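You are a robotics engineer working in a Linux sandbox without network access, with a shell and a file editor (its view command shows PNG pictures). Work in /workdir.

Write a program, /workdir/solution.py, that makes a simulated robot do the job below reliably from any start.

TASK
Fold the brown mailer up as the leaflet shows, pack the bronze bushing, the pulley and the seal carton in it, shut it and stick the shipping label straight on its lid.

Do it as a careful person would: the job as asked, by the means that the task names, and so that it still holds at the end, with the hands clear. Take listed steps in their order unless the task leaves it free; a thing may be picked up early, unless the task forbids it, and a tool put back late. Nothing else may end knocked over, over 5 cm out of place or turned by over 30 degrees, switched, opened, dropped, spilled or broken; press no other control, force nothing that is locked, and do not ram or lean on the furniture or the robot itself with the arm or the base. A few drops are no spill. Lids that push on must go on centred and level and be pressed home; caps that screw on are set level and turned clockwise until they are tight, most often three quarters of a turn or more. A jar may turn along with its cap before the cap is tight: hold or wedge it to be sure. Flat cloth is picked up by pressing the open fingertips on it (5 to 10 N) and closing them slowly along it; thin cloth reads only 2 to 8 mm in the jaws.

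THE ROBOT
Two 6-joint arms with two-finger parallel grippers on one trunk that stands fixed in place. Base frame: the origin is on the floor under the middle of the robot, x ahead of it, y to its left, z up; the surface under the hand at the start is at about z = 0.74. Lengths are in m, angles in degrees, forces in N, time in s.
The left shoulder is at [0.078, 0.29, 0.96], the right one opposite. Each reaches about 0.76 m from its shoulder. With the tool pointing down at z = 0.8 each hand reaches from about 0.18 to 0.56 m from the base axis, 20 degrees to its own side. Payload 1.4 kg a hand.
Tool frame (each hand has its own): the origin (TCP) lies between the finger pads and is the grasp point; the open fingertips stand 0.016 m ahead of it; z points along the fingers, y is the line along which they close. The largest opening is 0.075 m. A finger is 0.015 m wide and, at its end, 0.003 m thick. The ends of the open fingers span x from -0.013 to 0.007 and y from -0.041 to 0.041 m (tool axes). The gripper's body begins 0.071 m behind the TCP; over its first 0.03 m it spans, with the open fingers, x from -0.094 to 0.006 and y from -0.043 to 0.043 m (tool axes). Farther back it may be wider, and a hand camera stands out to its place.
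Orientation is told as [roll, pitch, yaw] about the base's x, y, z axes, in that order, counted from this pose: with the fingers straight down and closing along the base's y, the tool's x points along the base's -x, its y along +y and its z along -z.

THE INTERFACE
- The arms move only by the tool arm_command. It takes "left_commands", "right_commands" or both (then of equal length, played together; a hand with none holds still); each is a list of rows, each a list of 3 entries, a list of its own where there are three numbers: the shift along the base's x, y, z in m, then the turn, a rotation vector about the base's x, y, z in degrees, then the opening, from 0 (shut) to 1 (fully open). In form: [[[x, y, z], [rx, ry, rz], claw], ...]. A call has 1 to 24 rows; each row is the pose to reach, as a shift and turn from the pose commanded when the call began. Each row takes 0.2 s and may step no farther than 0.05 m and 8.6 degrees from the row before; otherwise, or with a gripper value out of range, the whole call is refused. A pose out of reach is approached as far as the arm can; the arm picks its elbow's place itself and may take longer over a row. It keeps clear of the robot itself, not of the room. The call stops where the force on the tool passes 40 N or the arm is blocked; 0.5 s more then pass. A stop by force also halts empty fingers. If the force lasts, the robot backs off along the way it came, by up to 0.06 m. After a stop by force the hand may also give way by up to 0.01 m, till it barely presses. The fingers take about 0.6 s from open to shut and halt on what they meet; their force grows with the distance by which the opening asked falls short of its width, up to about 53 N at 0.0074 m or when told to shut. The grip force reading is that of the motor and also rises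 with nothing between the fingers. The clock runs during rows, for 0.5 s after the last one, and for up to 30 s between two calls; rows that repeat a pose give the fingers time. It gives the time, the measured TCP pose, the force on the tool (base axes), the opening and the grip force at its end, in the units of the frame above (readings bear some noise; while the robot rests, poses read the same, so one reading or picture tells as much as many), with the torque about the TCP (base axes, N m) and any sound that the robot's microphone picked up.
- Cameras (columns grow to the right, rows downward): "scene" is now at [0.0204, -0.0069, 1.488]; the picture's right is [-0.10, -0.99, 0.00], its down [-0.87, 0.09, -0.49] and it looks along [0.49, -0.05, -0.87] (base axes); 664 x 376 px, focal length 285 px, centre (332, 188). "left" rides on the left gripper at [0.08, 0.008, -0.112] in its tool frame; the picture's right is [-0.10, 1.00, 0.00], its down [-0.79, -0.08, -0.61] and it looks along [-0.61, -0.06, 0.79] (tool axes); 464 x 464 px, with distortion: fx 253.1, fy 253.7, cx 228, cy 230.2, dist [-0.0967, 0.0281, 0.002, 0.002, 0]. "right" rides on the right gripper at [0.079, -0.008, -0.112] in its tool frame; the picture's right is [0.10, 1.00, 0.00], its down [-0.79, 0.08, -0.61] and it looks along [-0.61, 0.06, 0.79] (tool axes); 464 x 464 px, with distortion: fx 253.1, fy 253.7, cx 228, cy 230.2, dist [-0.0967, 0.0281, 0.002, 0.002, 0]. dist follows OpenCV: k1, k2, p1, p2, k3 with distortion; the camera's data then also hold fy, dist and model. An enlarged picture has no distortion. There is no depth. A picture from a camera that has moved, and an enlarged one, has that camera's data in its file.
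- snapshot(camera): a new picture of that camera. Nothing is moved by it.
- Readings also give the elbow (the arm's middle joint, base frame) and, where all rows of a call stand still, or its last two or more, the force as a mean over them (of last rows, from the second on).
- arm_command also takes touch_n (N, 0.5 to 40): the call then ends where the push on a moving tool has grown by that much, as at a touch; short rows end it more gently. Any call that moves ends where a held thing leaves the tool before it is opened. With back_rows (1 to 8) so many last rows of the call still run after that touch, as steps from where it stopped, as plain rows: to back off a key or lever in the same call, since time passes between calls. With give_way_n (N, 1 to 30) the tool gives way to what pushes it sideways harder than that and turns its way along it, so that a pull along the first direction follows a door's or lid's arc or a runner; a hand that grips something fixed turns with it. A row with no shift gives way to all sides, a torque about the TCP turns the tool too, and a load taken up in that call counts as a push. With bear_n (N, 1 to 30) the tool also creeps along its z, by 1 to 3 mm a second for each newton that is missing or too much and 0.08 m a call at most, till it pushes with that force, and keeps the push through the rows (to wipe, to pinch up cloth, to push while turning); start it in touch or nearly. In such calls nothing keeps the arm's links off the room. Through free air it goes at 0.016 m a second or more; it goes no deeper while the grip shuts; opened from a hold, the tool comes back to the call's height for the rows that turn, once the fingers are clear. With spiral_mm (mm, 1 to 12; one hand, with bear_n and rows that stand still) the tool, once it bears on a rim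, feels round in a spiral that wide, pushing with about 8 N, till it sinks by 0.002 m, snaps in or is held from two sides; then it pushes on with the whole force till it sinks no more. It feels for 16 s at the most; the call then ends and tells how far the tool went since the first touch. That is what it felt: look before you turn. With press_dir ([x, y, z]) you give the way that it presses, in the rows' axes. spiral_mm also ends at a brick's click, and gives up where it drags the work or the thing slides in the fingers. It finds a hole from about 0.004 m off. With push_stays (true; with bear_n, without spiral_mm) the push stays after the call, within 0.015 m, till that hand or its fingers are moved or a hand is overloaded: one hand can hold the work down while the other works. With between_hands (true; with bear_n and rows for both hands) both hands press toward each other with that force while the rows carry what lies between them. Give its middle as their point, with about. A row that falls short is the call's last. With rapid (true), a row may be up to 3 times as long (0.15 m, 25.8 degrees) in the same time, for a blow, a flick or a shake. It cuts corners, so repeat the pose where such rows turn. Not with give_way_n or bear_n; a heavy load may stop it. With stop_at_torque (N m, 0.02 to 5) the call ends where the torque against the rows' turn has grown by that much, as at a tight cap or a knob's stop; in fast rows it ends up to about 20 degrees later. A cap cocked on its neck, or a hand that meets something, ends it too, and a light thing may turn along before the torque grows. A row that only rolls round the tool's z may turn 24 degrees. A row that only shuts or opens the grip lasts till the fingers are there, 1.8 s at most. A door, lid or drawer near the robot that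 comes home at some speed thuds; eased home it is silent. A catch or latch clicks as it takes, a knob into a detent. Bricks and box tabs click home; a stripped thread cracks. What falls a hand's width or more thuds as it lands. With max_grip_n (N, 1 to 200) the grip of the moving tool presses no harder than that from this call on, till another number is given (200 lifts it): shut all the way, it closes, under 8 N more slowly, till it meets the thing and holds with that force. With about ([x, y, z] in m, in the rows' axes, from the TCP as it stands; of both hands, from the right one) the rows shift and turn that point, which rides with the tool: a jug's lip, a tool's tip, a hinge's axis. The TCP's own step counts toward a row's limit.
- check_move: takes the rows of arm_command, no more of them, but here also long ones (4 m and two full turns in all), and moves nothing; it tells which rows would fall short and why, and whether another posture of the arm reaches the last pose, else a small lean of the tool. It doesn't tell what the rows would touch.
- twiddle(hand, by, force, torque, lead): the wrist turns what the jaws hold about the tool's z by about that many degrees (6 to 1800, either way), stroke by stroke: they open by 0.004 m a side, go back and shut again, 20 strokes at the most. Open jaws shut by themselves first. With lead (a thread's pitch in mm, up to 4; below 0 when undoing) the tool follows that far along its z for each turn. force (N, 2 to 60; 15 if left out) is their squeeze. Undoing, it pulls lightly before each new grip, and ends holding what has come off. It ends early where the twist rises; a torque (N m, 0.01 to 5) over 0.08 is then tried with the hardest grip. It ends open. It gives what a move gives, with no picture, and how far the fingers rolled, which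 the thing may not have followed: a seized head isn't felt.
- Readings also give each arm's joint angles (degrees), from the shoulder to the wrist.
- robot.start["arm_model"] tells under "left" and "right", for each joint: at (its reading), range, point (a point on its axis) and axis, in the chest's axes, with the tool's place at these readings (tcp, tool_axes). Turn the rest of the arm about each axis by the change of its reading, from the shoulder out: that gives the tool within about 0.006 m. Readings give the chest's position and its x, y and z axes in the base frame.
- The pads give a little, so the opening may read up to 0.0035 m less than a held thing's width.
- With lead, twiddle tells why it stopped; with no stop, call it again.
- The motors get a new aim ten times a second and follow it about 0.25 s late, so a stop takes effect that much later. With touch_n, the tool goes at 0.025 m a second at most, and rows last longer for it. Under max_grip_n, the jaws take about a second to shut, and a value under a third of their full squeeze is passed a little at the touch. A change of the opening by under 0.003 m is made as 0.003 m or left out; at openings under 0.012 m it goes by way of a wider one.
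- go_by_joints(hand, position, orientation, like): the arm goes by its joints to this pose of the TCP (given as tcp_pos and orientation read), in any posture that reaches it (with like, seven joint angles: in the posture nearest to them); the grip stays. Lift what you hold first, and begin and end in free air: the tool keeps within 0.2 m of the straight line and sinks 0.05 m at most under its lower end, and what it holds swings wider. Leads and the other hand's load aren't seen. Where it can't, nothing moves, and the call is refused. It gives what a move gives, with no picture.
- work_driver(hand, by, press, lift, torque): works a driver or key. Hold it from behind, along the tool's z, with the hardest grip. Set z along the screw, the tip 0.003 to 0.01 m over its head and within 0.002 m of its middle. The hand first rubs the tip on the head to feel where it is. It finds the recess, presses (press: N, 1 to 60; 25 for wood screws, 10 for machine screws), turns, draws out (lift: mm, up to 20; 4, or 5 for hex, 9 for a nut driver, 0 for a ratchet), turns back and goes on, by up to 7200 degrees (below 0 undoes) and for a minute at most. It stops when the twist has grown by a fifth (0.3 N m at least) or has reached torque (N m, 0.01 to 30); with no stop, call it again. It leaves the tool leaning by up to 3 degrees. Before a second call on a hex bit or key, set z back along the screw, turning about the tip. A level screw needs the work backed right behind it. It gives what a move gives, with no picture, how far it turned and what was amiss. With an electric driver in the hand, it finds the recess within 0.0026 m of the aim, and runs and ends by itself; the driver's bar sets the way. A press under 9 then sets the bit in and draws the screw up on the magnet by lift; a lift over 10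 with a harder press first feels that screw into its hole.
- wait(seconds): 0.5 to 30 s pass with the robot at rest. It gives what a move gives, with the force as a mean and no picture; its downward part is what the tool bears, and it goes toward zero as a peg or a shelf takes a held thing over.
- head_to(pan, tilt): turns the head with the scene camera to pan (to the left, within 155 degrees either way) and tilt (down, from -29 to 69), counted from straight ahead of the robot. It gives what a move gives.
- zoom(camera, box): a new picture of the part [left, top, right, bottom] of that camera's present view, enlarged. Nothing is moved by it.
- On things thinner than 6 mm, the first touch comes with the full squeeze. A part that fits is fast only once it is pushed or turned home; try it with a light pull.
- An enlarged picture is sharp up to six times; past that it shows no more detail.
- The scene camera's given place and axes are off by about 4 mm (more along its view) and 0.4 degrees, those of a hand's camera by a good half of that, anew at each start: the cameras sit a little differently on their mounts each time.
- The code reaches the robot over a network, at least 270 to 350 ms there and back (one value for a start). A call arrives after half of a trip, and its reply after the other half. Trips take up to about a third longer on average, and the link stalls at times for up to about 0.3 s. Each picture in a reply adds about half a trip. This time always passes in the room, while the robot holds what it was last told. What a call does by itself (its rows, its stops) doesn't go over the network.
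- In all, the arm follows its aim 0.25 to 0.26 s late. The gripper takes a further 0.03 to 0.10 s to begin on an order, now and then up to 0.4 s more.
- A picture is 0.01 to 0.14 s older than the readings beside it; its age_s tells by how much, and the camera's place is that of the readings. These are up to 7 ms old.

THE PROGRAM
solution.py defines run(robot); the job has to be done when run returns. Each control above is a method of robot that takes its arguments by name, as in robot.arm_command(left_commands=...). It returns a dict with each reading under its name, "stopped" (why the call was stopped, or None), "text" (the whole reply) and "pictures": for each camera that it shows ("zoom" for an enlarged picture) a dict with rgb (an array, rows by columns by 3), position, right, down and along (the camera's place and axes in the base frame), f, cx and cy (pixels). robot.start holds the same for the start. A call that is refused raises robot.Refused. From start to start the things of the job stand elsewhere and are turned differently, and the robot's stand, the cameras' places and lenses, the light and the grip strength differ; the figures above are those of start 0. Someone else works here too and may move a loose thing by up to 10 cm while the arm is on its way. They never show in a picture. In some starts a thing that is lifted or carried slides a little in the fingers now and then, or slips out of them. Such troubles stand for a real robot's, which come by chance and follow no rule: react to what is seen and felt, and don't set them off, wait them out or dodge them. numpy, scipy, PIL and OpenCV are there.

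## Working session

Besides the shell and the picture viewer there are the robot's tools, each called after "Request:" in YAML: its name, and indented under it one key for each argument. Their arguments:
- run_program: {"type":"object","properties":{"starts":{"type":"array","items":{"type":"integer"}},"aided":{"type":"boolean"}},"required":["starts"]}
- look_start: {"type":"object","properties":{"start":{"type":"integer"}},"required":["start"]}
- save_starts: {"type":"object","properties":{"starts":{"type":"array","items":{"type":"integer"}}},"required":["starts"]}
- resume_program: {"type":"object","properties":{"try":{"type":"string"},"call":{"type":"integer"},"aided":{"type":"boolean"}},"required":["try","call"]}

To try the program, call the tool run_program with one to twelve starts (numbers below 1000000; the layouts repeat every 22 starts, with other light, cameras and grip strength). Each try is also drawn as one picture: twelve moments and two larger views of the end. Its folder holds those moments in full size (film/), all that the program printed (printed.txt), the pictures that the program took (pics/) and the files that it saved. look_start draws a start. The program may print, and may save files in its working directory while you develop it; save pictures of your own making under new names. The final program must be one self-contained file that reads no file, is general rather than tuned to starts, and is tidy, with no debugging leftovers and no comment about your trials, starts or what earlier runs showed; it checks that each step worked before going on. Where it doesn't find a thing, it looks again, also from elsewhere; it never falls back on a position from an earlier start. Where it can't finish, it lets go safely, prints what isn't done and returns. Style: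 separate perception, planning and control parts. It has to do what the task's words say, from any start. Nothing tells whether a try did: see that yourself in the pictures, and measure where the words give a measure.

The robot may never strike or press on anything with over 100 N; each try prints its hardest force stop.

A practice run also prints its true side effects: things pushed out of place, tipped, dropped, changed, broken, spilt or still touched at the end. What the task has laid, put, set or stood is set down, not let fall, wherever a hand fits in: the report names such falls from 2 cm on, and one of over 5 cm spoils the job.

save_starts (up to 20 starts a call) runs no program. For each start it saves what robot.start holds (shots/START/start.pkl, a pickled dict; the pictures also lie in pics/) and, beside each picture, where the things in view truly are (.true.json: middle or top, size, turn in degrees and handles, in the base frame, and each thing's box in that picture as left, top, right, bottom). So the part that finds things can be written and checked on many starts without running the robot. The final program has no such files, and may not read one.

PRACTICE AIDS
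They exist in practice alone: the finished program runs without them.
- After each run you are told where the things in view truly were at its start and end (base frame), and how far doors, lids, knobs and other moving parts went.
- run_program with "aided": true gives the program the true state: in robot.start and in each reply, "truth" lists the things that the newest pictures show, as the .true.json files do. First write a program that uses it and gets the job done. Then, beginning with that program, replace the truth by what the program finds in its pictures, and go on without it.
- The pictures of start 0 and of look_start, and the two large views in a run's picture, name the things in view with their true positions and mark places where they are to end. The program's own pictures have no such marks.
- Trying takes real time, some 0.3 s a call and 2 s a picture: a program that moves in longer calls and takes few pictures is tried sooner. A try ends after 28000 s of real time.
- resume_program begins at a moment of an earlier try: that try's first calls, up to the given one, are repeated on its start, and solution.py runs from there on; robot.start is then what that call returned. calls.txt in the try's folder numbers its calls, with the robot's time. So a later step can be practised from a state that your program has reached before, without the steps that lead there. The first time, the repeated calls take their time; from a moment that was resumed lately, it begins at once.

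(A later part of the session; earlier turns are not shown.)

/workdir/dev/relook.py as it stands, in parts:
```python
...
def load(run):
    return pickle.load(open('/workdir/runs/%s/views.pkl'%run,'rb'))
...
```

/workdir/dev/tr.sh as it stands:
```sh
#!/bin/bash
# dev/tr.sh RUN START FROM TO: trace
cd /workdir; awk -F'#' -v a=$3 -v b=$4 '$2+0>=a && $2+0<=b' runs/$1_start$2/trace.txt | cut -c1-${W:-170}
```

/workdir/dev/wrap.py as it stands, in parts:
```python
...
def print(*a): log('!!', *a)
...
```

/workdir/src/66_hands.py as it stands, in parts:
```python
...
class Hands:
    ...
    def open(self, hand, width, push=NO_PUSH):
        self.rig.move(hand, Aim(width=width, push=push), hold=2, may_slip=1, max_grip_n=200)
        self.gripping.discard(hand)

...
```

```bash
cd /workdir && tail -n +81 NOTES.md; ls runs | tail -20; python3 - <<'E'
import json,glob
f=sorted(glob.glob('shots/8/pics/*.true.json'))
print(f)
d=json.load(open([x for x in f if 'scene' in x][0]))
for t in (d if isinstance(d,list) else d.get('things',d)):
    print(t)
E
```

```text
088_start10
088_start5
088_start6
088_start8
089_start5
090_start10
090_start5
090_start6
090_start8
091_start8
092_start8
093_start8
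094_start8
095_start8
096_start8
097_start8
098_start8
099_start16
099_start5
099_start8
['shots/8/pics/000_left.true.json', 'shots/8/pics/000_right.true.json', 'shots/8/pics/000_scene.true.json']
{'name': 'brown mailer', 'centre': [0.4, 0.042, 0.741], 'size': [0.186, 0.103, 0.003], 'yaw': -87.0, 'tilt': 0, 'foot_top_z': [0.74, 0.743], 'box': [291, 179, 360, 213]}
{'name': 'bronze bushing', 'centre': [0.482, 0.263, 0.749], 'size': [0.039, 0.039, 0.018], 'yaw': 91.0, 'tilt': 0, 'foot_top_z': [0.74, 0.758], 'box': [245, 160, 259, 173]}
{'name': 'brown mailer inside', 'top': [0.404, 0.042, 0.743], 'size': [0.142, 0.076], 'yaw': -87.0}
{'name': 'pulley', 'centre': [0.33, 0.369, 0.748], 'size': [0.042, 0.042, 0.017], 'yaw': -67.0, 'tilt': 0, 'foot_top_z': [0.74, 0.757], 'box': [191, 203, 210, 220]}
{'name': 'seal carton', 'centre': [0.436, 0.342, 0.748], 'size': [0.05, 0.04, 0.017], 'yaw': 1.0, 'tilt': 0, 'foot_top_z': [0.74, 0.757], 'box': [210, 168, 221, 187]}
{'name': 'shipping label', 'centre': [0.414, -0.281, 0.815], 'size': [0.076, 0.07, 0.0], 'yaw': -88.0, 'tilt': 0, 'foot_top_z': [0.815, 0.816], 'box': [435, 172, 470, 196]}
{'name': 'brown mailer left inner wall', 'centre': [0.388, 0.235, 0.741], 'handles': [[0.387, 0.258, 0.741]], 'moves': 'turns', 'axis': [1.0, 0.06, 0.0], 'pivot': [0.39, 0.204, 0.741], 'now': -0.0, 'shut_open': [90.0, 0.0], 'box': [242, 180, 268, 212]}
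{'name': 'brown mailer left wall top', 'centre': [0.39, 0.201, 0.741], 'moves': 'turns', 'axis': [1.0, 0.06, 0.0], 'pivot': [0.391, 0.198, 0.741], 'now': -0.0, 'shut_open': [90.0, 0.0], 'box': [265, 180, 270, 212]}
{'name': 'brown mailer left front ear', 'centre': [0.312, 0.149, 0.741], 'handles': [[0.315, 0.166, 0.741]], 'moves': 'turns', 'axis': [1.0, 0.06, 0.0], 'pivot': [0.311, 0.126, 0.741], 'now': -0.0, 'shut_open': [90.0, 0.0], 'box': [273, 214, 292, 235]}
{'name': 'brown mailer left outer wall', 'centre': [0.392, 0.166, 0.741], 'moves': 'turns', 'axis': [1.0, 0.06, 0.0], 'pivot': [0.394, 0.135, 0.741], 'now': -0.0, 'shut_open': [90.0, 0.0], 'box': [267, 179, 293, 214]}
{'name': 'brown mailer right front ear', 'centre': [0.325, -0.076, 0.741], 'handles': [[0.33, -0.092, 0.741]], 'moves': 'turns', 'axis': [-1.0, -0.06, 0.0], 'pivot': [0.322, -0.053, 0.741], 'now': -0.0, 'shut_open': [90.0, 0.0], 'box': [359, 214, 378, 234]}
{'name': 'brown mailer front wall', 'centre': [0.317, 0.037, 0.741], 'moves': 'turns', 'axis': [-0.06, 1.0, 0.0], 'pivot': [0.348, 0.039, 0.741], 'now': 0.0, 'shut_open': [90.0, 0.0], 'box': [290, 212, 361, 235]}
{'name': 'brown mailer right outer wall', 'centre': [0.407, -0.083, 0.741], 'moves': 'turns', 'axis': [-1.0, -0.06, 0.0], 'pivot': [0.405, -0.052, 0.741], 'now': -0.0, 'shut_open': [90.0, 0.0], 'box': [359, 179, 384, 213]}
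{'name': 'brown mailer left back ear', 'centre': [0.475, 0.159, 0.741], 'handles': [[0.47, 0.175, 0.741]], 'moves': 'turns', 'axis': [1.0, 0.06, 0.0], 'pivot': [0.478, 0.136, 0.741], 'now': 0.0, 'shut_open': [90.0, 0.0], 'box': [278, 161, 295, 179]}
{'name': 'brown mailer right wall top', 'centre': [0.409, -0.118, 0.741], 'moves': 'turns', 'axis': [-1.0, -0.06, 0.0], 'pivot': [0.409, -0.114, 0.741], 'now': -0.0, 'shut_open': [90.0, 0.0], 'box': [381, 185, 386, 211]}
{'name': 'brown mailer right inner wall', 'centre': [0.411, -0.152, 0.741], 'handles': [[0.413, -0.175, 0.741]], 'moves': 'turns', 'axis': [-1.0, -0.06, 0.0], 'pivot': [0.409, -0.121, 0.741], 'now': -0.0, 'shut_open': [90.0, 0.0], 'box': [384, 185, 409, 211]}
```

```bash
cd /workdir && ls runs/099_start8 runs/099_start8/pics | head -60; cat runs/099_start8/printed.txt | tail -20; ls runs/084*/ ; python3 - <<'E'
import json,glob
d=json.load(open('shots/8/pics/000_scene.true.json'))
for t in (d if isinstance(d,list) else d.get('things',d)):
    if 'label' in t['name'] or 'feed' in t['name']: print(t)
d=json.load(open('shots/5/pics/000_scene.true.json'))
for t in (d if isinstance(d,list) else d.get('things',d)):
    if 'label' in t['name'] or 'feed' in t['name']: print(t)
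E
cat dev/mont.py
```

```text
runs/099_start8:
calls.txt
film
film.png
log.txt
marks.pkl
pics
printed.txt
solution.py
trace.txt
views.pkl

runs/099_start8/pics:
000_left.json
000_left.png
000_right.json
000_right.png
000_scene.json
000_scene.png
004_scene.json
004_scene.png
005_zoom.json
005_zoom.png
010_left.json
010_left.png
014_left.json
014_left.png
018_left.json
018_left.png
022_left.json
022_left.png
025_left.json
025_left.png
029_left.json
029_left.png
037_right.json
037_right.png
041_right.json
041_right.png
045_right.json
045_right.png
048_right.json
048_right.png
051_right.json
051_right.png
053_right.json
053_right.png
057_zoom.json
057_zoom.png
058_zoom.json
058_zoom.png
059_zoom.json
059_zoom.png
060_zoom.json
060_zoom.png
061_zoom.json
061_zoom.png
062_zoom.json
062_zoom.png
063_zoom.json
calls.txt
film
film.png
log.txt
marks.pkl
pics
printed.txt
solution.py
views.pkl
{'name': 'shipping label', 'centre': [0.414, -0.281, 0.815], 'size': [0.076, 0.07, 0.0], 'yaw': -88.0, 'tilt': 0, 'foot_top_z': [0.815, 0.816], 'box': [435, 172, 470, 196]}
{'name': 'shipping label', 'centre': [0.375, -0.267, 0.815], 'size': [0.076, 0.07, 0.0], 'yaw': -94.0, 'tilt': 0, 'foot_top_z': [0.815, 0.816], 'box': [436, 209, 464, 237]}
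{'name': 'label feeder', 'centre': [0.423, -0.27, 0.777], 'size': [0.12, 0.118, 0.075], 'yaw': -94.0, 'tilt': 0, 'foot_top_z': [0.74, 0.815], 'box': [421, 188, 471, 238]}
import sys,pickle,cv2,numpy as np,glob
def lastrun(): return sorted(glob.glob('/workdir/runs/*'),key=lambda s:int(s.split('/')[-1].split('_')[0]))[-1]
def mont(ims,cols=2,w=664,out='/workdir/tmp/a.png'):
    ims=[cv2.resize(i,(w,int(i.shape[0]*w/i.shape[1])),interpolation=cv2.INTER_AREA) if i.shape[1]>w else i for i in ims]
    rows=[]
    for k in range(0,len(ims),cols):
        r=ims[k:k+cols]; H=max(i.shape[0] for i in r)
        r=np.hstack([np.pad(i,((0,H-i.shape[0]),(0,0),(0,0))) for i in r]); rows.append(r)
    W=max(r.shape[1] for r in rows)
    cv2.imwrite(out,np.vstack([np.pad(r,((0,0),(0,W-r.shape[1]),(0,0))) for r in rows]))
if __name__=='__main__':
    a=sys.argv[1:]; cols=int(a[0]); w=int(a[1]); run=lastrun()
    if len(a)>3: run=(glob.glob('/workdir/runs/%s'%a[3])+glob.glob('/workdir/runs/%s_*'%a[3]))[0]
    fs=sorted(f for f in glob.glob(run+'/pics/*.png') if not f.split('/')[-1].startswith('000'))
    idx=eval('list(np.r_[%s])'%a[2]) if len(a)>2 and a[2]!='all' else range(len(fs))
    ims=[]
    for i in idx:
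        if i>=len(fs): continue
        im=cv2.imread(fs[i]); cv2.putText(im,str(i),(5,30),0,1,(0,255,255),2); ims.append(im)
    print(run,len(fs)); mont(ims,cols,w)
```

```bash
cd /workdir && ls runs/099_start8/pics/*.png | awk -F/ '{print NR-4, $NF}' | tr '\n' ' '; tail -25 runs/099_start8/log.txt; python3 dev/mont.py 3 464 '14:26' 099_start8
```

```text
-3 000_left.png -2 000_right.png -1 000_scene.png 0 004_scene.png 1 005_zoom.png 2 010_left.png 3 014_left.png 4 018_left.png 5 022_left.png 6 025_left.png 7 029_left.png 8 037_right.png 9 041_right.png 10 045_right.png 11 048_right.png 12 051_right.png 13 053_right.png 14 057_zoom.png 15 058_zoom.png 16 059_zoom.png 17 060_zoom.png 18 061_zoom.png 19 062_zoom.png 20 063_zoom.png 21 064_zoom.png 22 065_zoom.png 23 067_zoom.png 24 071_right.png 25 078_right.png 26 080_right.png 27 082_right.png 28 085_right.png 29 087_right.png 30 089_right.png 31 091_right.png 32 093_right.png 33 096_right.png 34 098_right.png 35 100_right.png 36 102_right.png table 0.220 0.700 (400,42,-87)
#44 spot shipping label p15 (414,-286,-88) q0.99 true (414,-281,815,-88) tilt 0
#46 spot seal carton p17 (439,340,2) q0.86 true (436,342,748,1) tilt 0
#48 spot pulley p19 (332,369,-45) q0.94 true (330,369,748,-67) tilt 0
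#50 spot bronze bushing p21 (484,261,-62) q0.97 true (482,263,749,91) tilt 0
#51 look p22 1s (400,42,-87) d(1,-2,0)  
#51 bearings
#52 spot shipping label p23 (414,-285,-88) q0.99 true (414,-281,815,-88) tilt 0
#55  tip [1 -51 59] F [1 1 0] label [414 -281 815] -88.0 0 [0.815, 0.816] feeder ('[461 -280 777]', -88.0, 0)
#61 at tip [1 -23 1] F [0 -1 2] label [414 -281 815] -88.0 0 [0.815, 0.816] feeder ('[461 -280 777]', -88.0, 0)
#63 shut tip [2 -20 7] F [1 -2 -2] label [413 -282 824] -88.0 0 [0.815, 0.832] feeder ('[461 -280 777]', -88.0, 0)
#65 4 tip [2 -21 7] F [-1 10 -9] label [413 -282 824] -88.0 0 [0.815, 0.832] feeder ('[461 -280 777]', -88.0, 0)
#67 10 tip [1 -29 6] F [-0 10 -9] label [406 -282 824] -87.0 0 [0.815, 0.833] feeder ('[454 -279 777]', -87.0, 0)
#69 16 tip [0 -36 7] F [0 9 -9] label [398 -282 824] -87.0 0 [0.815, 0.833] feeder ('[446 -279 777]', -87.0, 0)
#71 22 tip [0 -43 7] F [-1 9 -9] label [390 -282 824] -86.0 0 [0.815, 0.833] feeder ('[438 -279 777]', -86.0, 0)
#73 28 tip [-0 -51 8] F [1 9 -11] label [382 -282 824] -86.0 0 [0.815, 0.833] feeder ('[430 -279 777]', -86.0, 0)
#75 34 tip [-0 -60 8] F [-1 7 -10] label [373 -282 824] -86.0 0 [0.815, 0.834] feeder ('[420 -279 777]', -86.0, 0)
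#77 40 tip [-0 -68 8] F [0 9 -12] label [364 -282 824] -86.0 0 [0.815, 0.834] feeder ('[412 -279 777]', -86.0, 0)
#79 46 tip [-0 -76 8] F [0 7 -11] label [356 -282 825] -86.0 0 [0.815, 0.834] feeder ('[404 -279 777]', -86.0, 0)
#81 52 tip [-1 -85 9] F [1 8 -12] label [347 -282 825] -86.0 0 [0.815, 0.834] feeder ('[395 -279 777]', -86.0, 0)
#83 58 tip [-0 -95 9] F [-1 6 -11] label [337 -283 825] -86.0 0 [0.815, 0.835] feeder ('[385 -280 777]', -86.0, 0)
calls 83 real 146 s
/workdir/runs/099_start8 37
```

View /workdir/tmp/a.png

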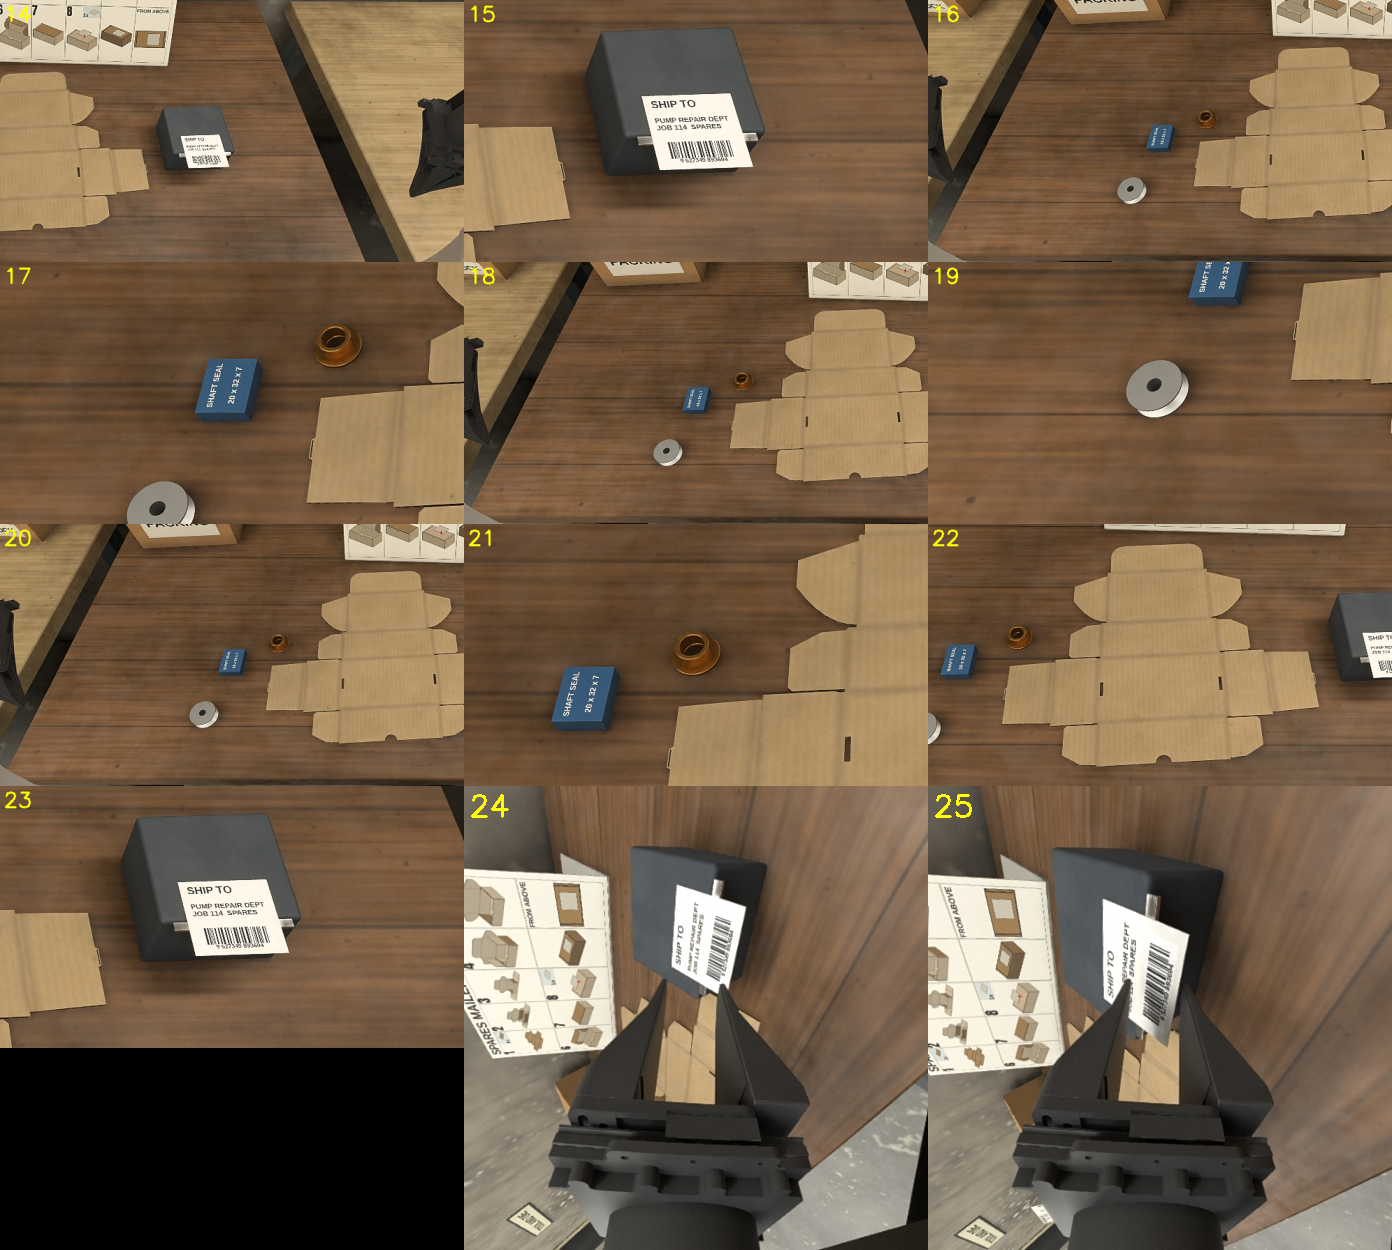

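```bash
cd /workdir && python3 - <<'E'
import cv2,glob,numpy as np
fs=['runs/099_start8/pics/%s_right.png'%n for n in ('080','082','089','102')]
ims=[cv2.resize(cv2.imread(f)[60:300,120:360],(640,640),interpolation=cv2.INTER_CUBIC) for f in fs]
cv2.imwrite('tmp/a.png',np.vstack([np.hstack(ims[:2]),np.hstack(ims[2:])]))
E
ls runs/095_start8/pics | tail -30 | tr '\n' ' '; grep -n -i "label" runs/095_start8/log.txt | tail -12
```

```text
816_zoom.json 816_zoom.png 817_zoom.json 817_zoom.png 820_right.json 820_right.png 829_zoom.json 829_zoom.png 830_zoom.json 830_zoom.png 832_zoom.json 832_zoom.png 850_zoom.json 850_zoom.png 870_zoom.json 870_zoom.png 871_zoom.json 871_zoom.png 1:#749 == sticking the label on (0 s)
2:#749 > taking the label
3:  #750 spot shipping label p0 (414,-285,-88) q0.99 true (414,-281,815,-88) tilt 0
4:  label (10, np.int64(52), 1) take lean 46 cost 1.0
5:  #753 hand shipping label p1 (411,-286,92) q0.96 true (414,-281,815,-88) tilt 0
6:  #762 spot shipping label p2 (383,-281,-166) q-0.59 true (273,-518,939,160) tilt 57
11:#803 spot shipping label p7 (390,11,-68) q1.00 true (390,14,804,-68) tilt 3
12:FAILED the label is not straight on the lid
```

View /workdir/tmp/a.png

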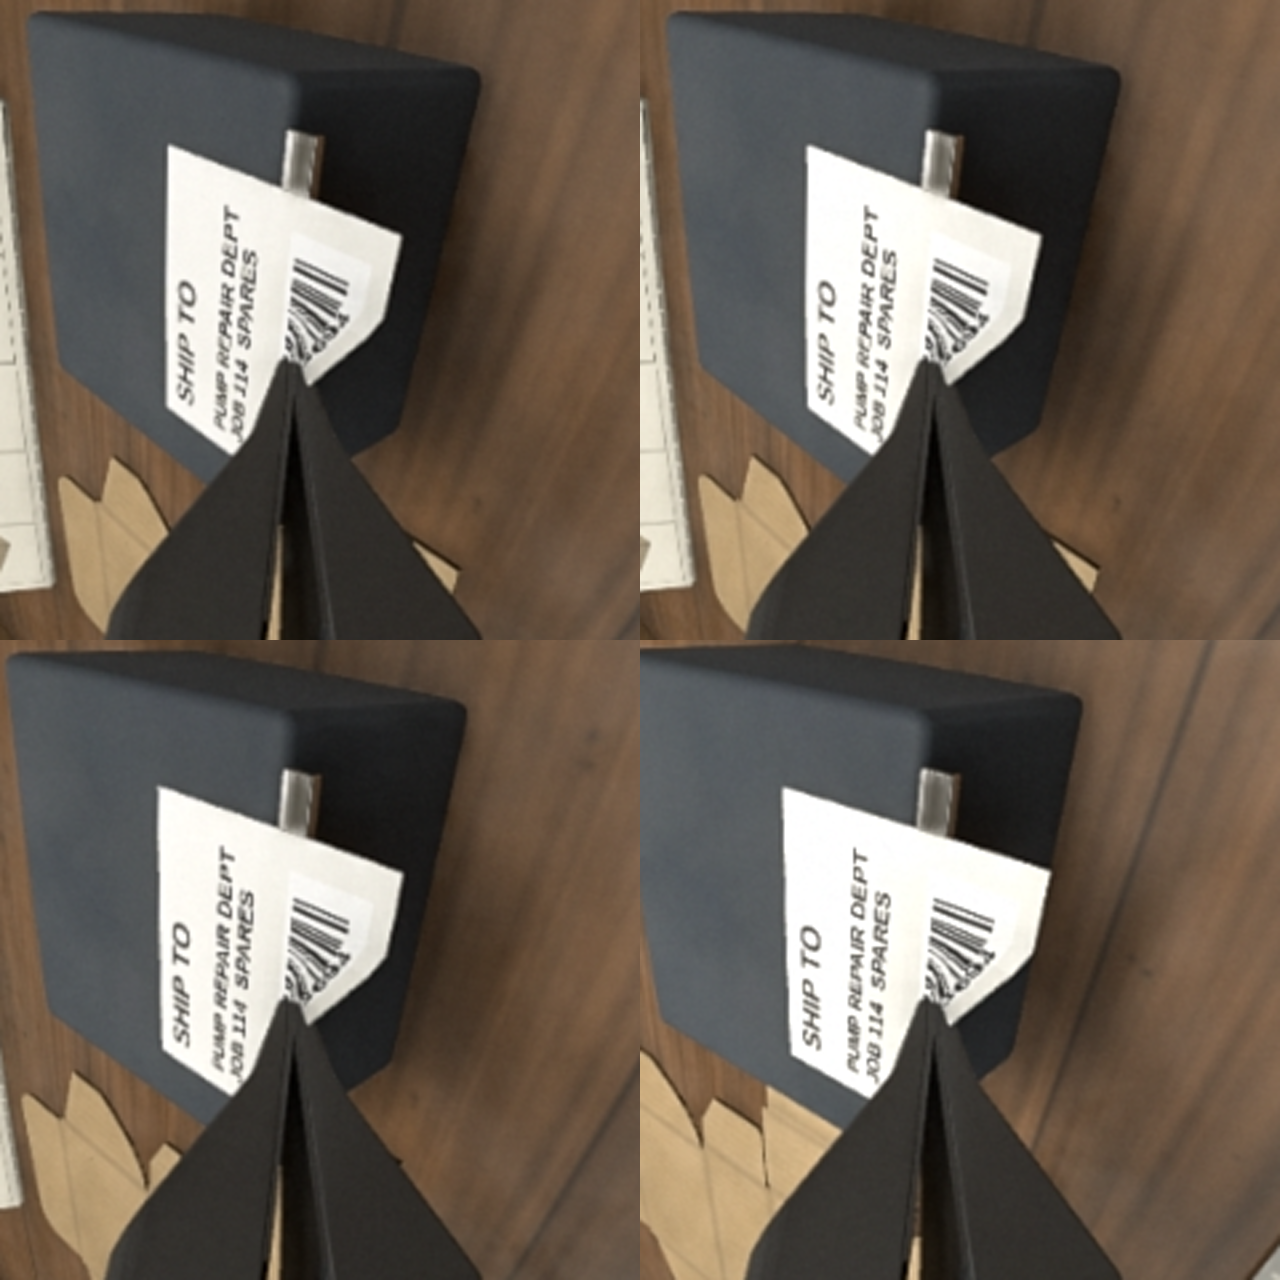

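```bash
cd /workdir && sh dev/tr.sh 099 8 58 84 2>/dev/null | cut -c1-220 | head -40; echo; tail -14 runs/099_start5/log.txt | cut -c1-170; tail -14 runs/099_start16/log.txt | cut -c1-170; tail -5 runs/099_start8/calls.txt | cut -c1-300
```

```text
#58 r [324 -29 75] lag[1 2 0] F[-0 -3 2] w30  
#59 r [323 -26 76] lag[2 -1 -1] F[0 -2 2] w30  
#60 r [326 -28 76] lag[-1 1 -1] F[0 -1 2] w30  
#62 r [327 -25 82] lag[-2 1 1] F[1 -2 -2] w0  
#64 r [327 -26 82] lag[-2 -1 3] F[-0 10 -9] w0  
#66 r [326 -34 81] lag[-1 2 7] F[-0 10 -9] w0  
#68 r [325 -41 82] lag[-0 4 10] F[0 9 -9] w0  
#70 r [325 -48 82] lag[-0 7 13] F[-0 9 -9] w0  
#72 r [324 -57 83] lag[0 10 16] F[1 9 -11] w0  
#74 r [324 -65 83] lag[0 14 20] F[-1 7 -10] w0  
#76 r [324 -73 83] lag[1 17 23] F[0 9 -12] w0  
#78 r [324 -81 83] lag[1 20 26] F[0 7 -11] w0  
#80 r [323 -90 84] lag[1 24 29] F[1 8 -12] w0  
#82 r [323 -100 84] lag[1 29 33] F[-1 6 -11] w0  

table 0.225 0.725 (353,160,-91)
#41 spot shipping label p15 (383,-268,-94) q0.99 true (375,-267,815,-94) tilt 0
#43 spot seal carton p17 (613,358,-70) q0.87 true (604,357,748,109) tilt 0
#45 spot pulley p19 (466,449,-58) q0.93 true (457,446,748,45) tilt 0
#47 spot bronze bushing p21 (302,474,-68) q0.90 true (293,471,749,61) tilt 0
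#48 look p22 1s (353,160,-91) d(9,2,-1)  
#48 bearings
#49 spot shipping label p23 (384,-267,-94) q0.99 true (375,-267,815,-94) tilt 0
#52  tip [1 -50 57] F [-1 2 -0] label [375 -267 815] -94.0 0 [0.815, 0.816] feeder ('[423 -270 777]', -94.0, 0)
#59 at tip [-2 -21 -0] F [1 -1 1] label [375 -267 815] -94.0 0 [0.815, 0.816] feeder ('[423 -270 777]', -94.0, 0)
#60 EXTRA {'stopped': 'stopped in row 2 (right hand): the force on the tool passed its limit at 51 N (the readings are from after the stop); the commanded pose is now the
FAILED stopped in row 2 (right hand): the force on the tool passed its limit at 51 N (the readings are from after the stop); the commanded pose is now the measured one
calls 60 real 106 s
#53  tip [1 -50 56] F [-1 -0 1] label [607 -302 815] -93.0 0 [0.815, 0.816] feeder ('[654 -304 777]', -93.0, 0)
#60 at tip [-0 -21 0] F [0 -2 1] label [607 -302 815] -93.0 0 [0.815, 0.816] feeder ('[654 -304 777]', -93.0, 0)
#62 shut tip [-0 -23 10] F [-2 -5 0] label [606 -302 824] -93.0 0 [0.815, 0.832] feeder ('[654 -304 777]', -93.0, 0)
#64 4 tip [-1 -23 10] F [-3 2 1] label [606 -302 824] -93.0 0 [0.815, 0.832] feeder ('[654 -304 777]', -93.0, 0)
#66 10 tip [-1 -23 11] F [-1 7 -4] label [606 -302 823] -93.0 0 [0.815, 0.832] feeder ('[654 -304 777]', -93.0, 0)
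#68 16 tip [-2 -23 11] F [-2 13 -8] label [606 -302 823] -93.0 0 [0.815, 0.832] feeder ('[654 -304 777]', -93.0, 0)
#70 22 tip [-3 -31 11] F [-0 11 -8] label [598 -301 824] -92.0 0 [0.815, 0.832] feeder ('[646 -303 777]', -92.0, 0)
#72 28 tip [-3 -37 12] F [-0 11 -8] label [592 -301 824] -92.0 0 [0.815, 0.832] feeder ('[640 -302 777]', -92.0, 0)
#74 34 tip [-3 -44 12] F [-2 11 -8] label [585 -301 824] -91.0 0 [0.815, 0.833] feeder ('[633 -302 777]', -91.0, 0)
#76 40 tip [-3 -52 13] F [-1 11 -9] label [577 -300 824] -91.0 0 [0.815, 0.833] feeder ('[625 -301 777]', -91.0, 0)
#78 46 tip [-2 -60 13] F [-0 10 -10] label [569 -300 824] -91.0 0 [0.815, 0.833] feeder ('[617 -301 777]', -91.0, 0)
#80 52 tip [-2 -66 13] F [-0 12 -10] label [563 -300 824] -91.0 0 [0.815, 0.833] feeder ('[611 -301 777]', -91.0, 0)
#82 58 tip [-2 -75 13] F [-0 10 -10] label [553 -300 824] -91.0 0 [0.815, 0.834] feeder ('[601 -300 777]', -91.0, 0)
calls 82 real 146 s
79 159.3 s snapshot
80 160.9 s arm_command
81 161.2 s snapshot
82 162.7 s arm_command
83 163.0 s snapshot
```

```bash
cd /workdir && cat dev/wrap.py | head -150; cat dev/mk.py
```

```text
# ---------------------------------------------------------------- development wrapper
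import pickle, time, traceback, builtins
np.set_printoptions(suppress=True, precision=1, linewidth=220)
_log = open('log.txt', 'w')
def log(*a): builtins.print('  ' * Dev.depth + ' '.join(map(str, a)), file=_log, flush=True)
def print(*a): log('!!', *a)
SHORT = lambda k: ''.join(w[0] for w in k.replace('brown mailer ', '').replace('lid wing','Wing').replace('wall top','Top').replace('outer wall','Outer').replace('inner wall','Inner').split())
class Dev:
    n = 0; truth = {}; now = {}; marks = {}; views = []; job = None; last = None; npic = 0; depth = 0; step = 0; shown = {}; trace = True; keep = True
_trace = open('trace.txt', 'w')
class Proxy:
    def __init__(s, robot): s._r = robot; s.start = robot.start; s.Refused = robot.Refused; s.note(robot.start)
    def note(s, r):
        Dev.last = r
        for t in r.get('truth') or []:
            Dev.truth[t['name']] = t
            if 'now' in t: Dev.now[t['name'].replace('brown mailer ', '')] = t['now']
    def __getattr__(s, name):
        def call(**kw):
            try: r = getattr(s._r, name)(**kw)
            except s.Refused as e: log('#%d REFUSED' % Dev.n, str(e)[:200]); raise
            Dev.n += 1; s.note(r)
            ex = {k: v for k, v in r.items() if not k.startswith(('left_', 'right_', 'chest', 'head', 'truth', 'pict', 'text', 'time', 'left joints', 'right joints', 'stopped in', 'stops so far')) and v is not None and v != ''}
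            if ex: log('#%d EXTRA' % Dev.n, str(ex)[:260])
            return r
        return call
def viewdata(v, rgb=True): return (v.name, {k: x for k, x in v.picture.items() if rgb or k != 'rgb'}, v.joints, v.widths)
def plain(b):
    d = dict(b.__dict__); d['colours'] = {k: tuple(v) for k, v in d['colours'].items()}; d['things'] = {k: tuple(v) for k, v in d['things'].items()}
    t = d['table']; d['table'] = t and (t.front, t.back, (t.bare > .9)); return d
def unplain(b, d):
    b.__dict__.update(d); b.colours = {k: Colours(*v) for k, v in d['colours'].items()}; b.things = {k: Sighting(*v) for k, v in d['things'].items()}
    if d['table']: b.table = Table.__new__(Table); b.table.front, b.table.back, b.table.bare = d['table']
    return b
def snapshot_state(job):
    ov = job.eyes.overview
    import zlib
    return zlib.compress(pickle.dumps(dict(n=Dev.n, step=Dev.step, truth=Dev.truth, belief=plain(job.belief), rows={h: tuple(a.row) for h, a in job.rig.arms.items()},
        reads={h: (a.joints, a.width) for h, a in job.rig.arms.items()}, overview=ov and viewdata(ov, False), label=job.label_grip, gripping=job.hands.gripping)))
def restore_state(job, blob):
    import zlib
    d = pickle.loads(zlib.decompress(blob)); Dev.n = d['n']; Dev.step = d['step']; Dev.truth = {**d['truth'], **Dev.truth}; unplain(job.belief, d['belief']); job.label_grip = d['label']; job.hands.gripping = d['gripping']
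    for h, a in job.rig.arms.items(): a.row = Row(*d['rows'][h]); a.joints, a.width = d['reads'][h]
    if d['overview']:
        n, p, j, w = d['overview']; job.eyes.overview = View(n, dict(p, rgb=np.zeros((376, 664, 3), np.uint8)), j, w)
def mark(): Dev.marks[str(Dev.n)] = snapshot_state(Dev.job)
def changed():
    c = {SHORT(k): round(v) for k, v in sorted(Dev.now.items()) if abs(v - Dev.shown.get(k, 0)) > 2.5}
    Dev.shown.update({k: v for k, v in Dev.now.items() if SHORT(k) in c}); return ' '.join('%s=%d' % kv for kv in c.items())
def where():
    m = Dev.truth.get('brown mailer'); return '(%.0f,%.0f,%.0f%s)' % (m['centre'][0] * 1e3, m['centre'][1] * 1e3, m['yaw'], ' tilt %s' % m['tilt'] if m['tilt'] else '') if m else ''
def wrapped(cls, name, after, before=None):
    f = getattr(cls, name)
    def g(s, *a, **k):
        t = time.time(); x = before and before(s, *a, **k)
        r = f(s, *a, **k); after(s, r, a, time.time() - t); return r
    setattr(cls, name, g)
_play = Rig.play
def play(s, rows, hold=0, may_slip=0, **o):
    try: return _play(s, rows, hold, may_slip, **o)
    finally:
        M = Dev.job.mailer; out = []
        for h in rows:
            a = s.arms[h]; p = a.pose()[0]; f = lambda v: '[%.0f %.0f %.0f]' % tuple(v)
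            out.append('%s %s lag%s F%s w%.0f' % (h[0], f(M.axes.T @ (p - M.origin) * 1e3), f(M.axes.T @ (a.aim().tip - p) * 1e3), f(M.axes.T @ a.force), a.width * 1e3))
        last = getattr(Dev, 'traced', {}); c = {k: v for k, v in Dev.now.items() if abs(v - last.get(k, 0)) > 1.5}; Dev.traced = {**last, **c}
        w = where(); builtins.print('#%d' % Dev.n, ' | '.join(out), w if w != getattr(Dev, 'w', '') else '', ' '.join('%s=%.0f' % (SHORT(k), v) for k, v in sorted(c.items())), file=_trace, flush=True); Dev.w = w
Rig.play = play
def _view(s, v, a, t):
    Dev.npic += 1
    if Dev.keep:
        n, p, j, w = viewdata(v); Dev.views.append(dict(view=(n, dict(p, rgb=cv2.imencode('.png', p['rgb'])[1]), j, w), n=Dev.n, prior=pickle.dumps(dict(plain(Dev.job.belief), table=None)), truth=Dev.last.get('truth'), now=dict(Dev.now)))
wrapped(Rig, 'view', _view)
def _look(tag):
    def after(s, r, a, t):
        M = s.belief.mailer(); m = Dev.truth.get('brown mailer')
        err = ' '.join('%s%+.0f' % (SHORT(k), M.angles[k] - v) for k, v in sorted(Dev.now.items()) if k in M.angles and abs(M.angles[k] - v) > 5) if tag == 'look' else ''
        log('#%d %s p%d %.0fs' % (Dev.n, tag, Dev.npic - 1, t), where(), 'd(%.0f,%.0f,%.0f)' % (*(M.origin[:2] - m['centre'][:2]) * 1e3, wrap(M.yaw - m['yaw'])) if m else '(%.0f,%.0f,%.0f) %s' % (*M.origin[:2] * 1e3, M.yaw, {SHORT(k): round(v) for k, v in M.angles.items() if k in s.belief.springy}), changed() if tag == 'look' else '', 'ERR ' + err if err else '')
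    return after
wrapped(Eyes, 'look', _look('look')); wrapped(Eyes, 'glance', _look('glance'))
def _thing(name, r, tag):
    t = Dev.truth.get(name)
    log('#%d %s %s p%d' % (Dev.n, tag, name, Dev.npic - 1), 'NONE' if r is None else '(%.0f,%.0f,%.0f) q%.2f' % (*r.place[:2] * 1e3, r.yaw, r.quality), 'true (%.0f,%.0f,%.0f,%.0f) tilt %s' % (*np.array(t['centre']) * 1e3, t['yaw'], t['tilt']) if t else '')
wrapped(Eyes, 'spot', lambda s, r, a, t: _thing(a[0], r, 'spot')); wrapped(Eyes, 'sight_from', lambda s, r, a, t: _thing(a[1], r, 'hand'))
wrapped(Eyes, 'calibrate_with', lambda s, r, a, t: r is None and log('#%d calibration view unfit' % Dev.n))
wrapped(Eyes, 'find_flat_blank', lambda s, r, a, t: log('table %.3f %.3f' % (s.belief.table.front, s.belief.table.back), where()))
_room = require_room
def require_room(hand, cost, *a):
    if cost > getattr(Dev, 'tell', 15): log('cost', hand, '%.0f' % cost, inspect_name())
    _room(hand, cost, *a)
_best = best_option
def best_option(options):
    hand, plan = _best(options); a = plan if isinstance(plan, (Pinch, Carry)) else None
    M = Dev.job.mailer; cost = min(o[0] for o in options)
    if isinstance(plan, Pinch): log('pinch', hand, np.round((plan.hinge - M.origin) @ M.axes * 1e3)[:2], 'z', np.round(plan.axes[:, 2] @ M.axes, 2).tolist(), 'tilt', plan.tilt, 'cost %.1f' % cost)
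    elif isinstance(plan, Carry): log('carry lean %.0f cost %.1f' % (np.degrees(np.arccos(-plan.take.axes[2, 2])), cost))
    elif isinstance(plan, tuple): log('label', plan[1], 'take lean %.0f' % np.degrees(np.arccos(-plan[0].axes[2, 2])), 'cost %.1f' % cost)
    else: log('plan', hand, 'z', np.round(plan[0].axes[:, 2] @ M.axes, 2).tolist(), 'x', np.round(plan[0].axes[:, 0] @ M.axes, 1).tolist(), 'cost %.1f' % cost)
    return hand, plan
_carry = plan_carry
def plan_carry(*a):
    c = _carry(*a); M = Dev.job.mailer
    log('carry take lean %.0f put tilt %.0f z' % (np.degrees(np.arccos(-c.take.axes[2, 2])), np.degrees(np.arccos(min(c.put.axes[2] @ c.take.axes[2], 1)))), np.round(c.put.axes[:, 2] @ M.axes, 2).tolist(), 'x', np.round(c.put.axes[:, 0] @ M.axes, 1).tolist()); return c
def inspect_name(): return '<'.join(f.name for f in traceback.extract_stack()[-3:-5:-1])
_achieve = Job.achieve
def achieve(s, goal, done, action, *arguments, **k):
    def act(*a):
        mark()
        log('#%d > %s' % (Dev.n, goal)); builtins.print('>', goal, file=_trace); Dev.depth += 1
        try: action(*a)
        finally: Dev.depth -= 1
    _achieve(s, goal, done, act, *arguments, **k)
Job.achieve = achieve
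def run(robot):
    if 'left_tcp_pos' not in robot.start: robot.start.update({k: v for k, v in pickle.load(open('/workdir/shots/0/start.pkl', 'rb')).items() if k != 'truth'})
    job = Dev.job = Job(Proxy(robot)); t = time.time()
    if 'RESUME' in globals(): restore_state(job, RESUME)
    try:
        if 'experiment' in globals() and experiment(job): return
        for Dev.step, (name, step) in list(enumerate(job.steps()))[Dev.step:LAST + 1]:
            mark(); log('#%d == %s (%.0f s)' % (Dev.n, name, time.time() - t)); step()
        log('FINISHED'); mark()
    except Failure as e: Dev.depth = 0; log('FAILED', e)
    except Exception: Dev.depth = 0; log('CRASH', traceback.format_exc()[-900:])
    finally:
        pickle.dump(Dev.views, open('views.pkl', 'wb')); pickle.dump(Dev.marks, open('marks.pkl', 'wb')); log('calls', Dev.n, 'real %.0f s' % (time.time() - t))
"python3 dev/mk.py LAST_STEP [RUN MARK] : builds a logging solution.py;  python3 dev/mk.py final : the plain program"
import sys,glob,pickle
def plain(): return ''.join(open(f).read() for f in sorted(glob.glob('/workdir/src/*.py')))
def source(last): return plain()+open('/workdir/dev/wrap.py').read()+'LAST=%s\n'%last
def blob(run,mark):
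    d=(glob.glob('/workdir/runs/%s'%run)+glob.glob('/workdir/runs/%s_*'%run))[0]; return d,pickle.load(open(d+'/marks.pkl','rb'))[mark]
if __name__=='__main__':
    s=plain() if sys.argv[1]=='final' else source(sys.argv[1])
    if len(sys.argv)>2:
        d,b=blob(*sys.argv[2:4]); s+='\nRESUME='+repr(b)+'\n'; print(d.split('/')[-1],'call',sys.argv[3])
    if len(sys.argv)>4: s+=open(sys.argv[4]).read()
    compile(s,'solution.py','exec'); open('/workdir/solution.py','w').write(s)
```

```bash
cd /workdir && cat runs/084*/log.txt | cut -c1-230 | tail -32; cat old/exps/e35.py; sh dev/tr.sh 095 8 753 764 | cut -c1-200; sh dev/tr.sh 097 8 753 800 | cut -c1-200 | head -30; tail -22 runs/098_start8/log.txt | cut -c1-160
```

```text
    route left 1 0.0
  #568 pic0 scene fit 0.63 [429.3  25.9] -89.6 {'fw': 91, 'bw': 90, 'l': 87, 'tf': 85, 'lfe': 90, 'lbe': 91, 'lO': 90, 'lT': 88, 'lI': 92, 'lW': 93, 'rfe': 90, 'rbe': 90, 'rO': 90, 'rT': 84, 'rI': 95, 'rW': 94}
  #568  [0.419, 0.025, 0.741] -90.0 0 {'bw': 90, 'fw': 90, 'lI': 92, 'lW': 92, 'lO': 90, 'lT': 88, 'l': 90, 'rI': 95, 'rW': 93, 'rT': 84, 'tf': 89}
MARK pushed 568
  #577 at {'centre': [0.375, -0.267, 0.815], 'size': [0.076, 0.07, 0.0], 'yaw': -94.0, 'tilt': 0, 'foot_top_z': [0.815, 0.816]}
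MARK at 577
      r tip [290.  -64.7  81.1] lag [-0.1 -4.  -6.1] F [-0.8 -9.7  8.8] w 0.2
  #580 shut {'centre': [0.375, -0.267, 0.823], 'size': [0.076, 0.07, 0.0], 'yaw': -94.0, 'tilt': 0, 'foot_top_z': [0.815, 0.832]}
MARK gripped 580
      r tip [288.3 -72.6  81.7] lag [ 0.9 -6.1 -1.7] F [-0.4  7.6 -6.1] w 0.2
  #582 pull {'centre': [0.368, -0.267, 0.824], 'size': [0.076, 0.07, 0.0], 'yaw': -93.0, 'tilt': 0, 'foot_top_z': [0.815, 0.832]}
      r tip [ 289.7 -101.    87.6] lag [-2.1  2.4  2.4] F [-0.2  3.1 -1.1] w 0.2
  #584 pull {'centre': [0.339, -0.269, 0.826], 'size': [0.076, 0.07, 0.0], 'yaw': -94.0, 'tilt': 13, 'foot_top_z': [0.815, 0.838]}
      r tip [ 288.6 -114.4  112.8] lag [-2.1  0.8  2.2] F [ 1.   1.3 -2.7] w 0.2
  #586 pull {'centre': [0.323, -0.267, 0.839], 'size': [0.076, 0.07, 0.0], 'yaw': -94.0, 'tilt': 41, 'foot_top_z': [0.815, 0.863]}
      r tip [ 287.7 -101.6  161.2] lag [-0.1  3.   3.8] F [-0.8  0.  -2.1] w 0.2
  #588 pull {'centre': [0.335, -0.264, 0.887], 'size': [0.076, 0.07, 0.0], 'yaw': -94.0, 'tilt': 43, 'foot_top_z': [0.862, 0.912]}
MARK lifted 589
calls 589 real 65 s
def lab(tag=''):
    t=Dev.truth['shipping label']; log('  #%d'%Dev.n,tag,{k:v for k,v in t.items() if k not in ('name','box')})
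def label_axes(yaw,az,lean,cam):
    d=turn(UP,yaw)@[sin(az),cos(az),0]; return tool_axes(d*sin(lean)-UP*cos(lean),cam*np.cross(d,UP))
def exp(job):
    true_things(job); rig=job.rig; M=job.mailer
    A=M.tool((0,-.2,1),(-1,0,0)); job.travel('left',Aim(M.at(-6,-75,90),A,0.0)); rig.move('left',Aim(M.at(-6,-68,40)),Aim(M.at(-6,33,40)),step=10*MM,hold=1); rig.move('left',Aim(M.at(-6,15,40)),Aim(M.at(-6,15,120)))
    rig.swing({'left':ready_aim('left')}); job.belief.expect_place(.005,2,M.at(0,91,0)[:2],M.yaw); 'DRY' in globals() or true_place(job); relook(job); ang(); mark('pushed')
    t=Dev.truth['shipping label']; c=np.array(t['centre'])+[.0095,.001,0]; yaw=t['yaw']; R=turn(UP,yaw); h='right'
    A=label_axes(yaw,0,45,1); p=c+R@[0,-.022,0]
    job.planner.things=job.planner.things[:3]
    rig.swing({h:Aim(p-0.03*A[:,2]+0.06*UP,A,0.03)}); rig.move(h,Aim(p-0.035*A[:,2]),hold=2); rig.settle(h); rig.view(h)
    rig.approach(h,Aim(p,A)); rig.view(h); job.eyes.close_view(c,.1); lab('at'); mark('at')
    rig.move(h,Aim(width=0.0),hold=8,max_grip_n=20); show(h); rig.view(h); job.eyes.close_view(c,.1); lab('shut'); mark('gripped')
    for d in ((0,-.01,.005),(0,-.03,.015),(0,-.045,.04),(0,-.03,.09)):
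        rig.move(h,Aim(p+R@d),step=5*MM,hold=1); show(h); rig.view(h); lab('pull')
    job.eyes.close_view(c,.15); mark('lifted')
#754 r [316 -20 91] lag[-7 6 8] F[-0 -2 2] w30  
#755 r [317 -5 79] lag[-5 4 6] F[0 -2 0] w30  
#756 r [318 7 70] lag[-4 3 5] F[-0 -3 2] w30  
#757 r [316 12 73] lag[-1 -2 2] F[-0 -2 2] w30  
#758 r [316 14 78] lag[-2 -4 -3] F[-1 -6 6] w0  
#759 r [319 -10 106] lag[-6 39 55] F[0 2 -15] w0  
#761 r [538 -122 213] lag[-8 4 7] F[-1 -3 -1] w0  
#764 r [25 -15 141] lag[-5 5 10] F[3 -2 1] w0  rfe=90
#754 r [317 -18 132] lag[-1 0 2] F[1 2 0] w30 (386,31,-91) fw=89 lfe=90 lI=98 lO=90 lT=82 l=92 rI=98 rO=90 rT=82
#756 r [316 -14 100] lag[-1 -1 0] F[-0 -0 2] w30  
#757 r [315 -6 80] lag[0 6 6] F[0 -2 1] w30  
#758 r [313 11 77] lag[2 -2 -2] F[-1 -3 1] w30  
#759 r [314 12 76] lag[0 -2 -1] F[-0 -2 1] w30  
#760 r [315 9 74] lag[-1 1 1] F[-1 -3 0] w30  
#761 r [313 11 75] lag[1 -1 0] F[-0 -2 0] w30  
#763 r [312 12 81] lag[2 0 1] F[-0 -0 1] w1  
#765 r [313 12 81] lag[1 2 5] F[-1 1 -3] w1  
#767 r [313 12 82] lag[1 5 9] F[-1 5 -5] w1  
#769 r [313 11 83] lag[1 8 13] F[0 5 -10] w1  
#771 r [312 11 84] lag[1 11 17] F[-1 4 -9] w1  
#773 r [312 10 86] lag[1 14 20] F[-1 5 -12] w1  
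#775 r [312 9 88] lag[1 17 23] F[-1 5 -10] w1  
#777 r [313 9 90] lag[1 19 26] F[-0 5 -12] w1  
#779 r [312 9 93] lag[0 21 28] F[-0 2 -10] w1  
#781 r [310 27 120] lag[0 0 0] F[-0 0 -1] w0  
#752 spot shipping label p0 (414,-285,-88) q0.99 true (414,-281,815,-88) tilt 0
#755  tip [1 -50 56] F [1 2 -0] label [414 -281 815] -88.0 0 [0.815, 0.816] feeder ('[461 -280 777]', -88.0, 0)
#761 at tip [0 -22 0] F [-1 -2 1] label [414 -281 815] -88.0 0 [0.815, 0.816] feeder ('[461 -280 777]', -88.0, 0)
#763 shut tip [-1 -20 6] F [-1 -1 1] label [414 -281 824] -88.0 0 [0.815, 0.832] feeder ('[461 -280 777]', -88.0, 0)
#765 lean 35 tip [-1 -19 7] F [-1 -0 -3] label [414 -281 825] -88.0 0 [0.815, 0.835] feeder ('[461 -280 777]', -88.0, 0)
#767 lean 25 tip [-1 -18 7] F [-0 -2 -0] label [414 -281 826] -88.0 0 [0.815, 0.837] feeder ('[461 -280 777]', -88.0, 0)
#769 lean 15 tip [-1 -16 8] F [0 -3 1] label [414 -281 827] -88.0 0 [0.815, 0.838] feeder ('[461 -280 777]', -88.0, 0)
#771 lean 5 tip [-1 -14 9] F [-0 -4 0] label [414 -281 827] -88.0 0 [0.815, 0.839] feeder ('[461 -280 777]', -88.0, 0)
#773 lean -5 tip [-1 -13 9] F [-0 -3 0] label [414 -281 827] -88.0 0 [0.815, 0.839] feeder ('[461 -280 777]', -88.0, 0)
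#775 lean -15 tip [-1 -12 10] F [0 -4 -0] label [414 -281 827] -88.0 0 [0.815, 0.838] feeder ('[461 -280 777]', -88.0, 0)
#777 4 tip [-1 -11 9] F [0 -6 -1] label [414 -281 827] -88.0 0 [0.815, 0.838] feeder ('[461 -279 777]', -88.0, 0)
#779 9 tip [-1 -11 11] F [0 -6 -2] label [414 -281 827] -88.0 0 [0.815, 0.838] feeder ('[461 -279 777]', -88.0, 0)
#781 14 tip [-1 -10 13] F [0 -6 -2] label [414 -281 827] -88.0 0 [0.815, 0.838] feeder ('[461 -279 777]', -88.0, 0)
#783 19 tip [-1 -9 15] F [1 -7 -2] label [414 -281 826] -88.0 0 [0.815, 0.838] feeder ('[461 -279 777]', -88.0, 0)
#785 24 tip [-1 -7 18] F [0 -8 -4] label [414 -281 826] -88.0 0 [0.815, 0.838] feeder ('[461 -279 777]', -88.0, 0)
#787 29 tip [-2 -5 20] F [2 -8 -6] label [414 -281 826] -88.0 0 [0.815, 0.837] feeder ('[461 -279 777]', -88.0, 0)
#788 EXTRA {'stopped': 'stopped in row 2 (right hand): the held thing left the tool; the commanded pose is now the measured one'}
FAILED stopped in row 2 (right hand): the held thing left the tool; the commanded pose is now the measured one
calls 788 real 67 s
```

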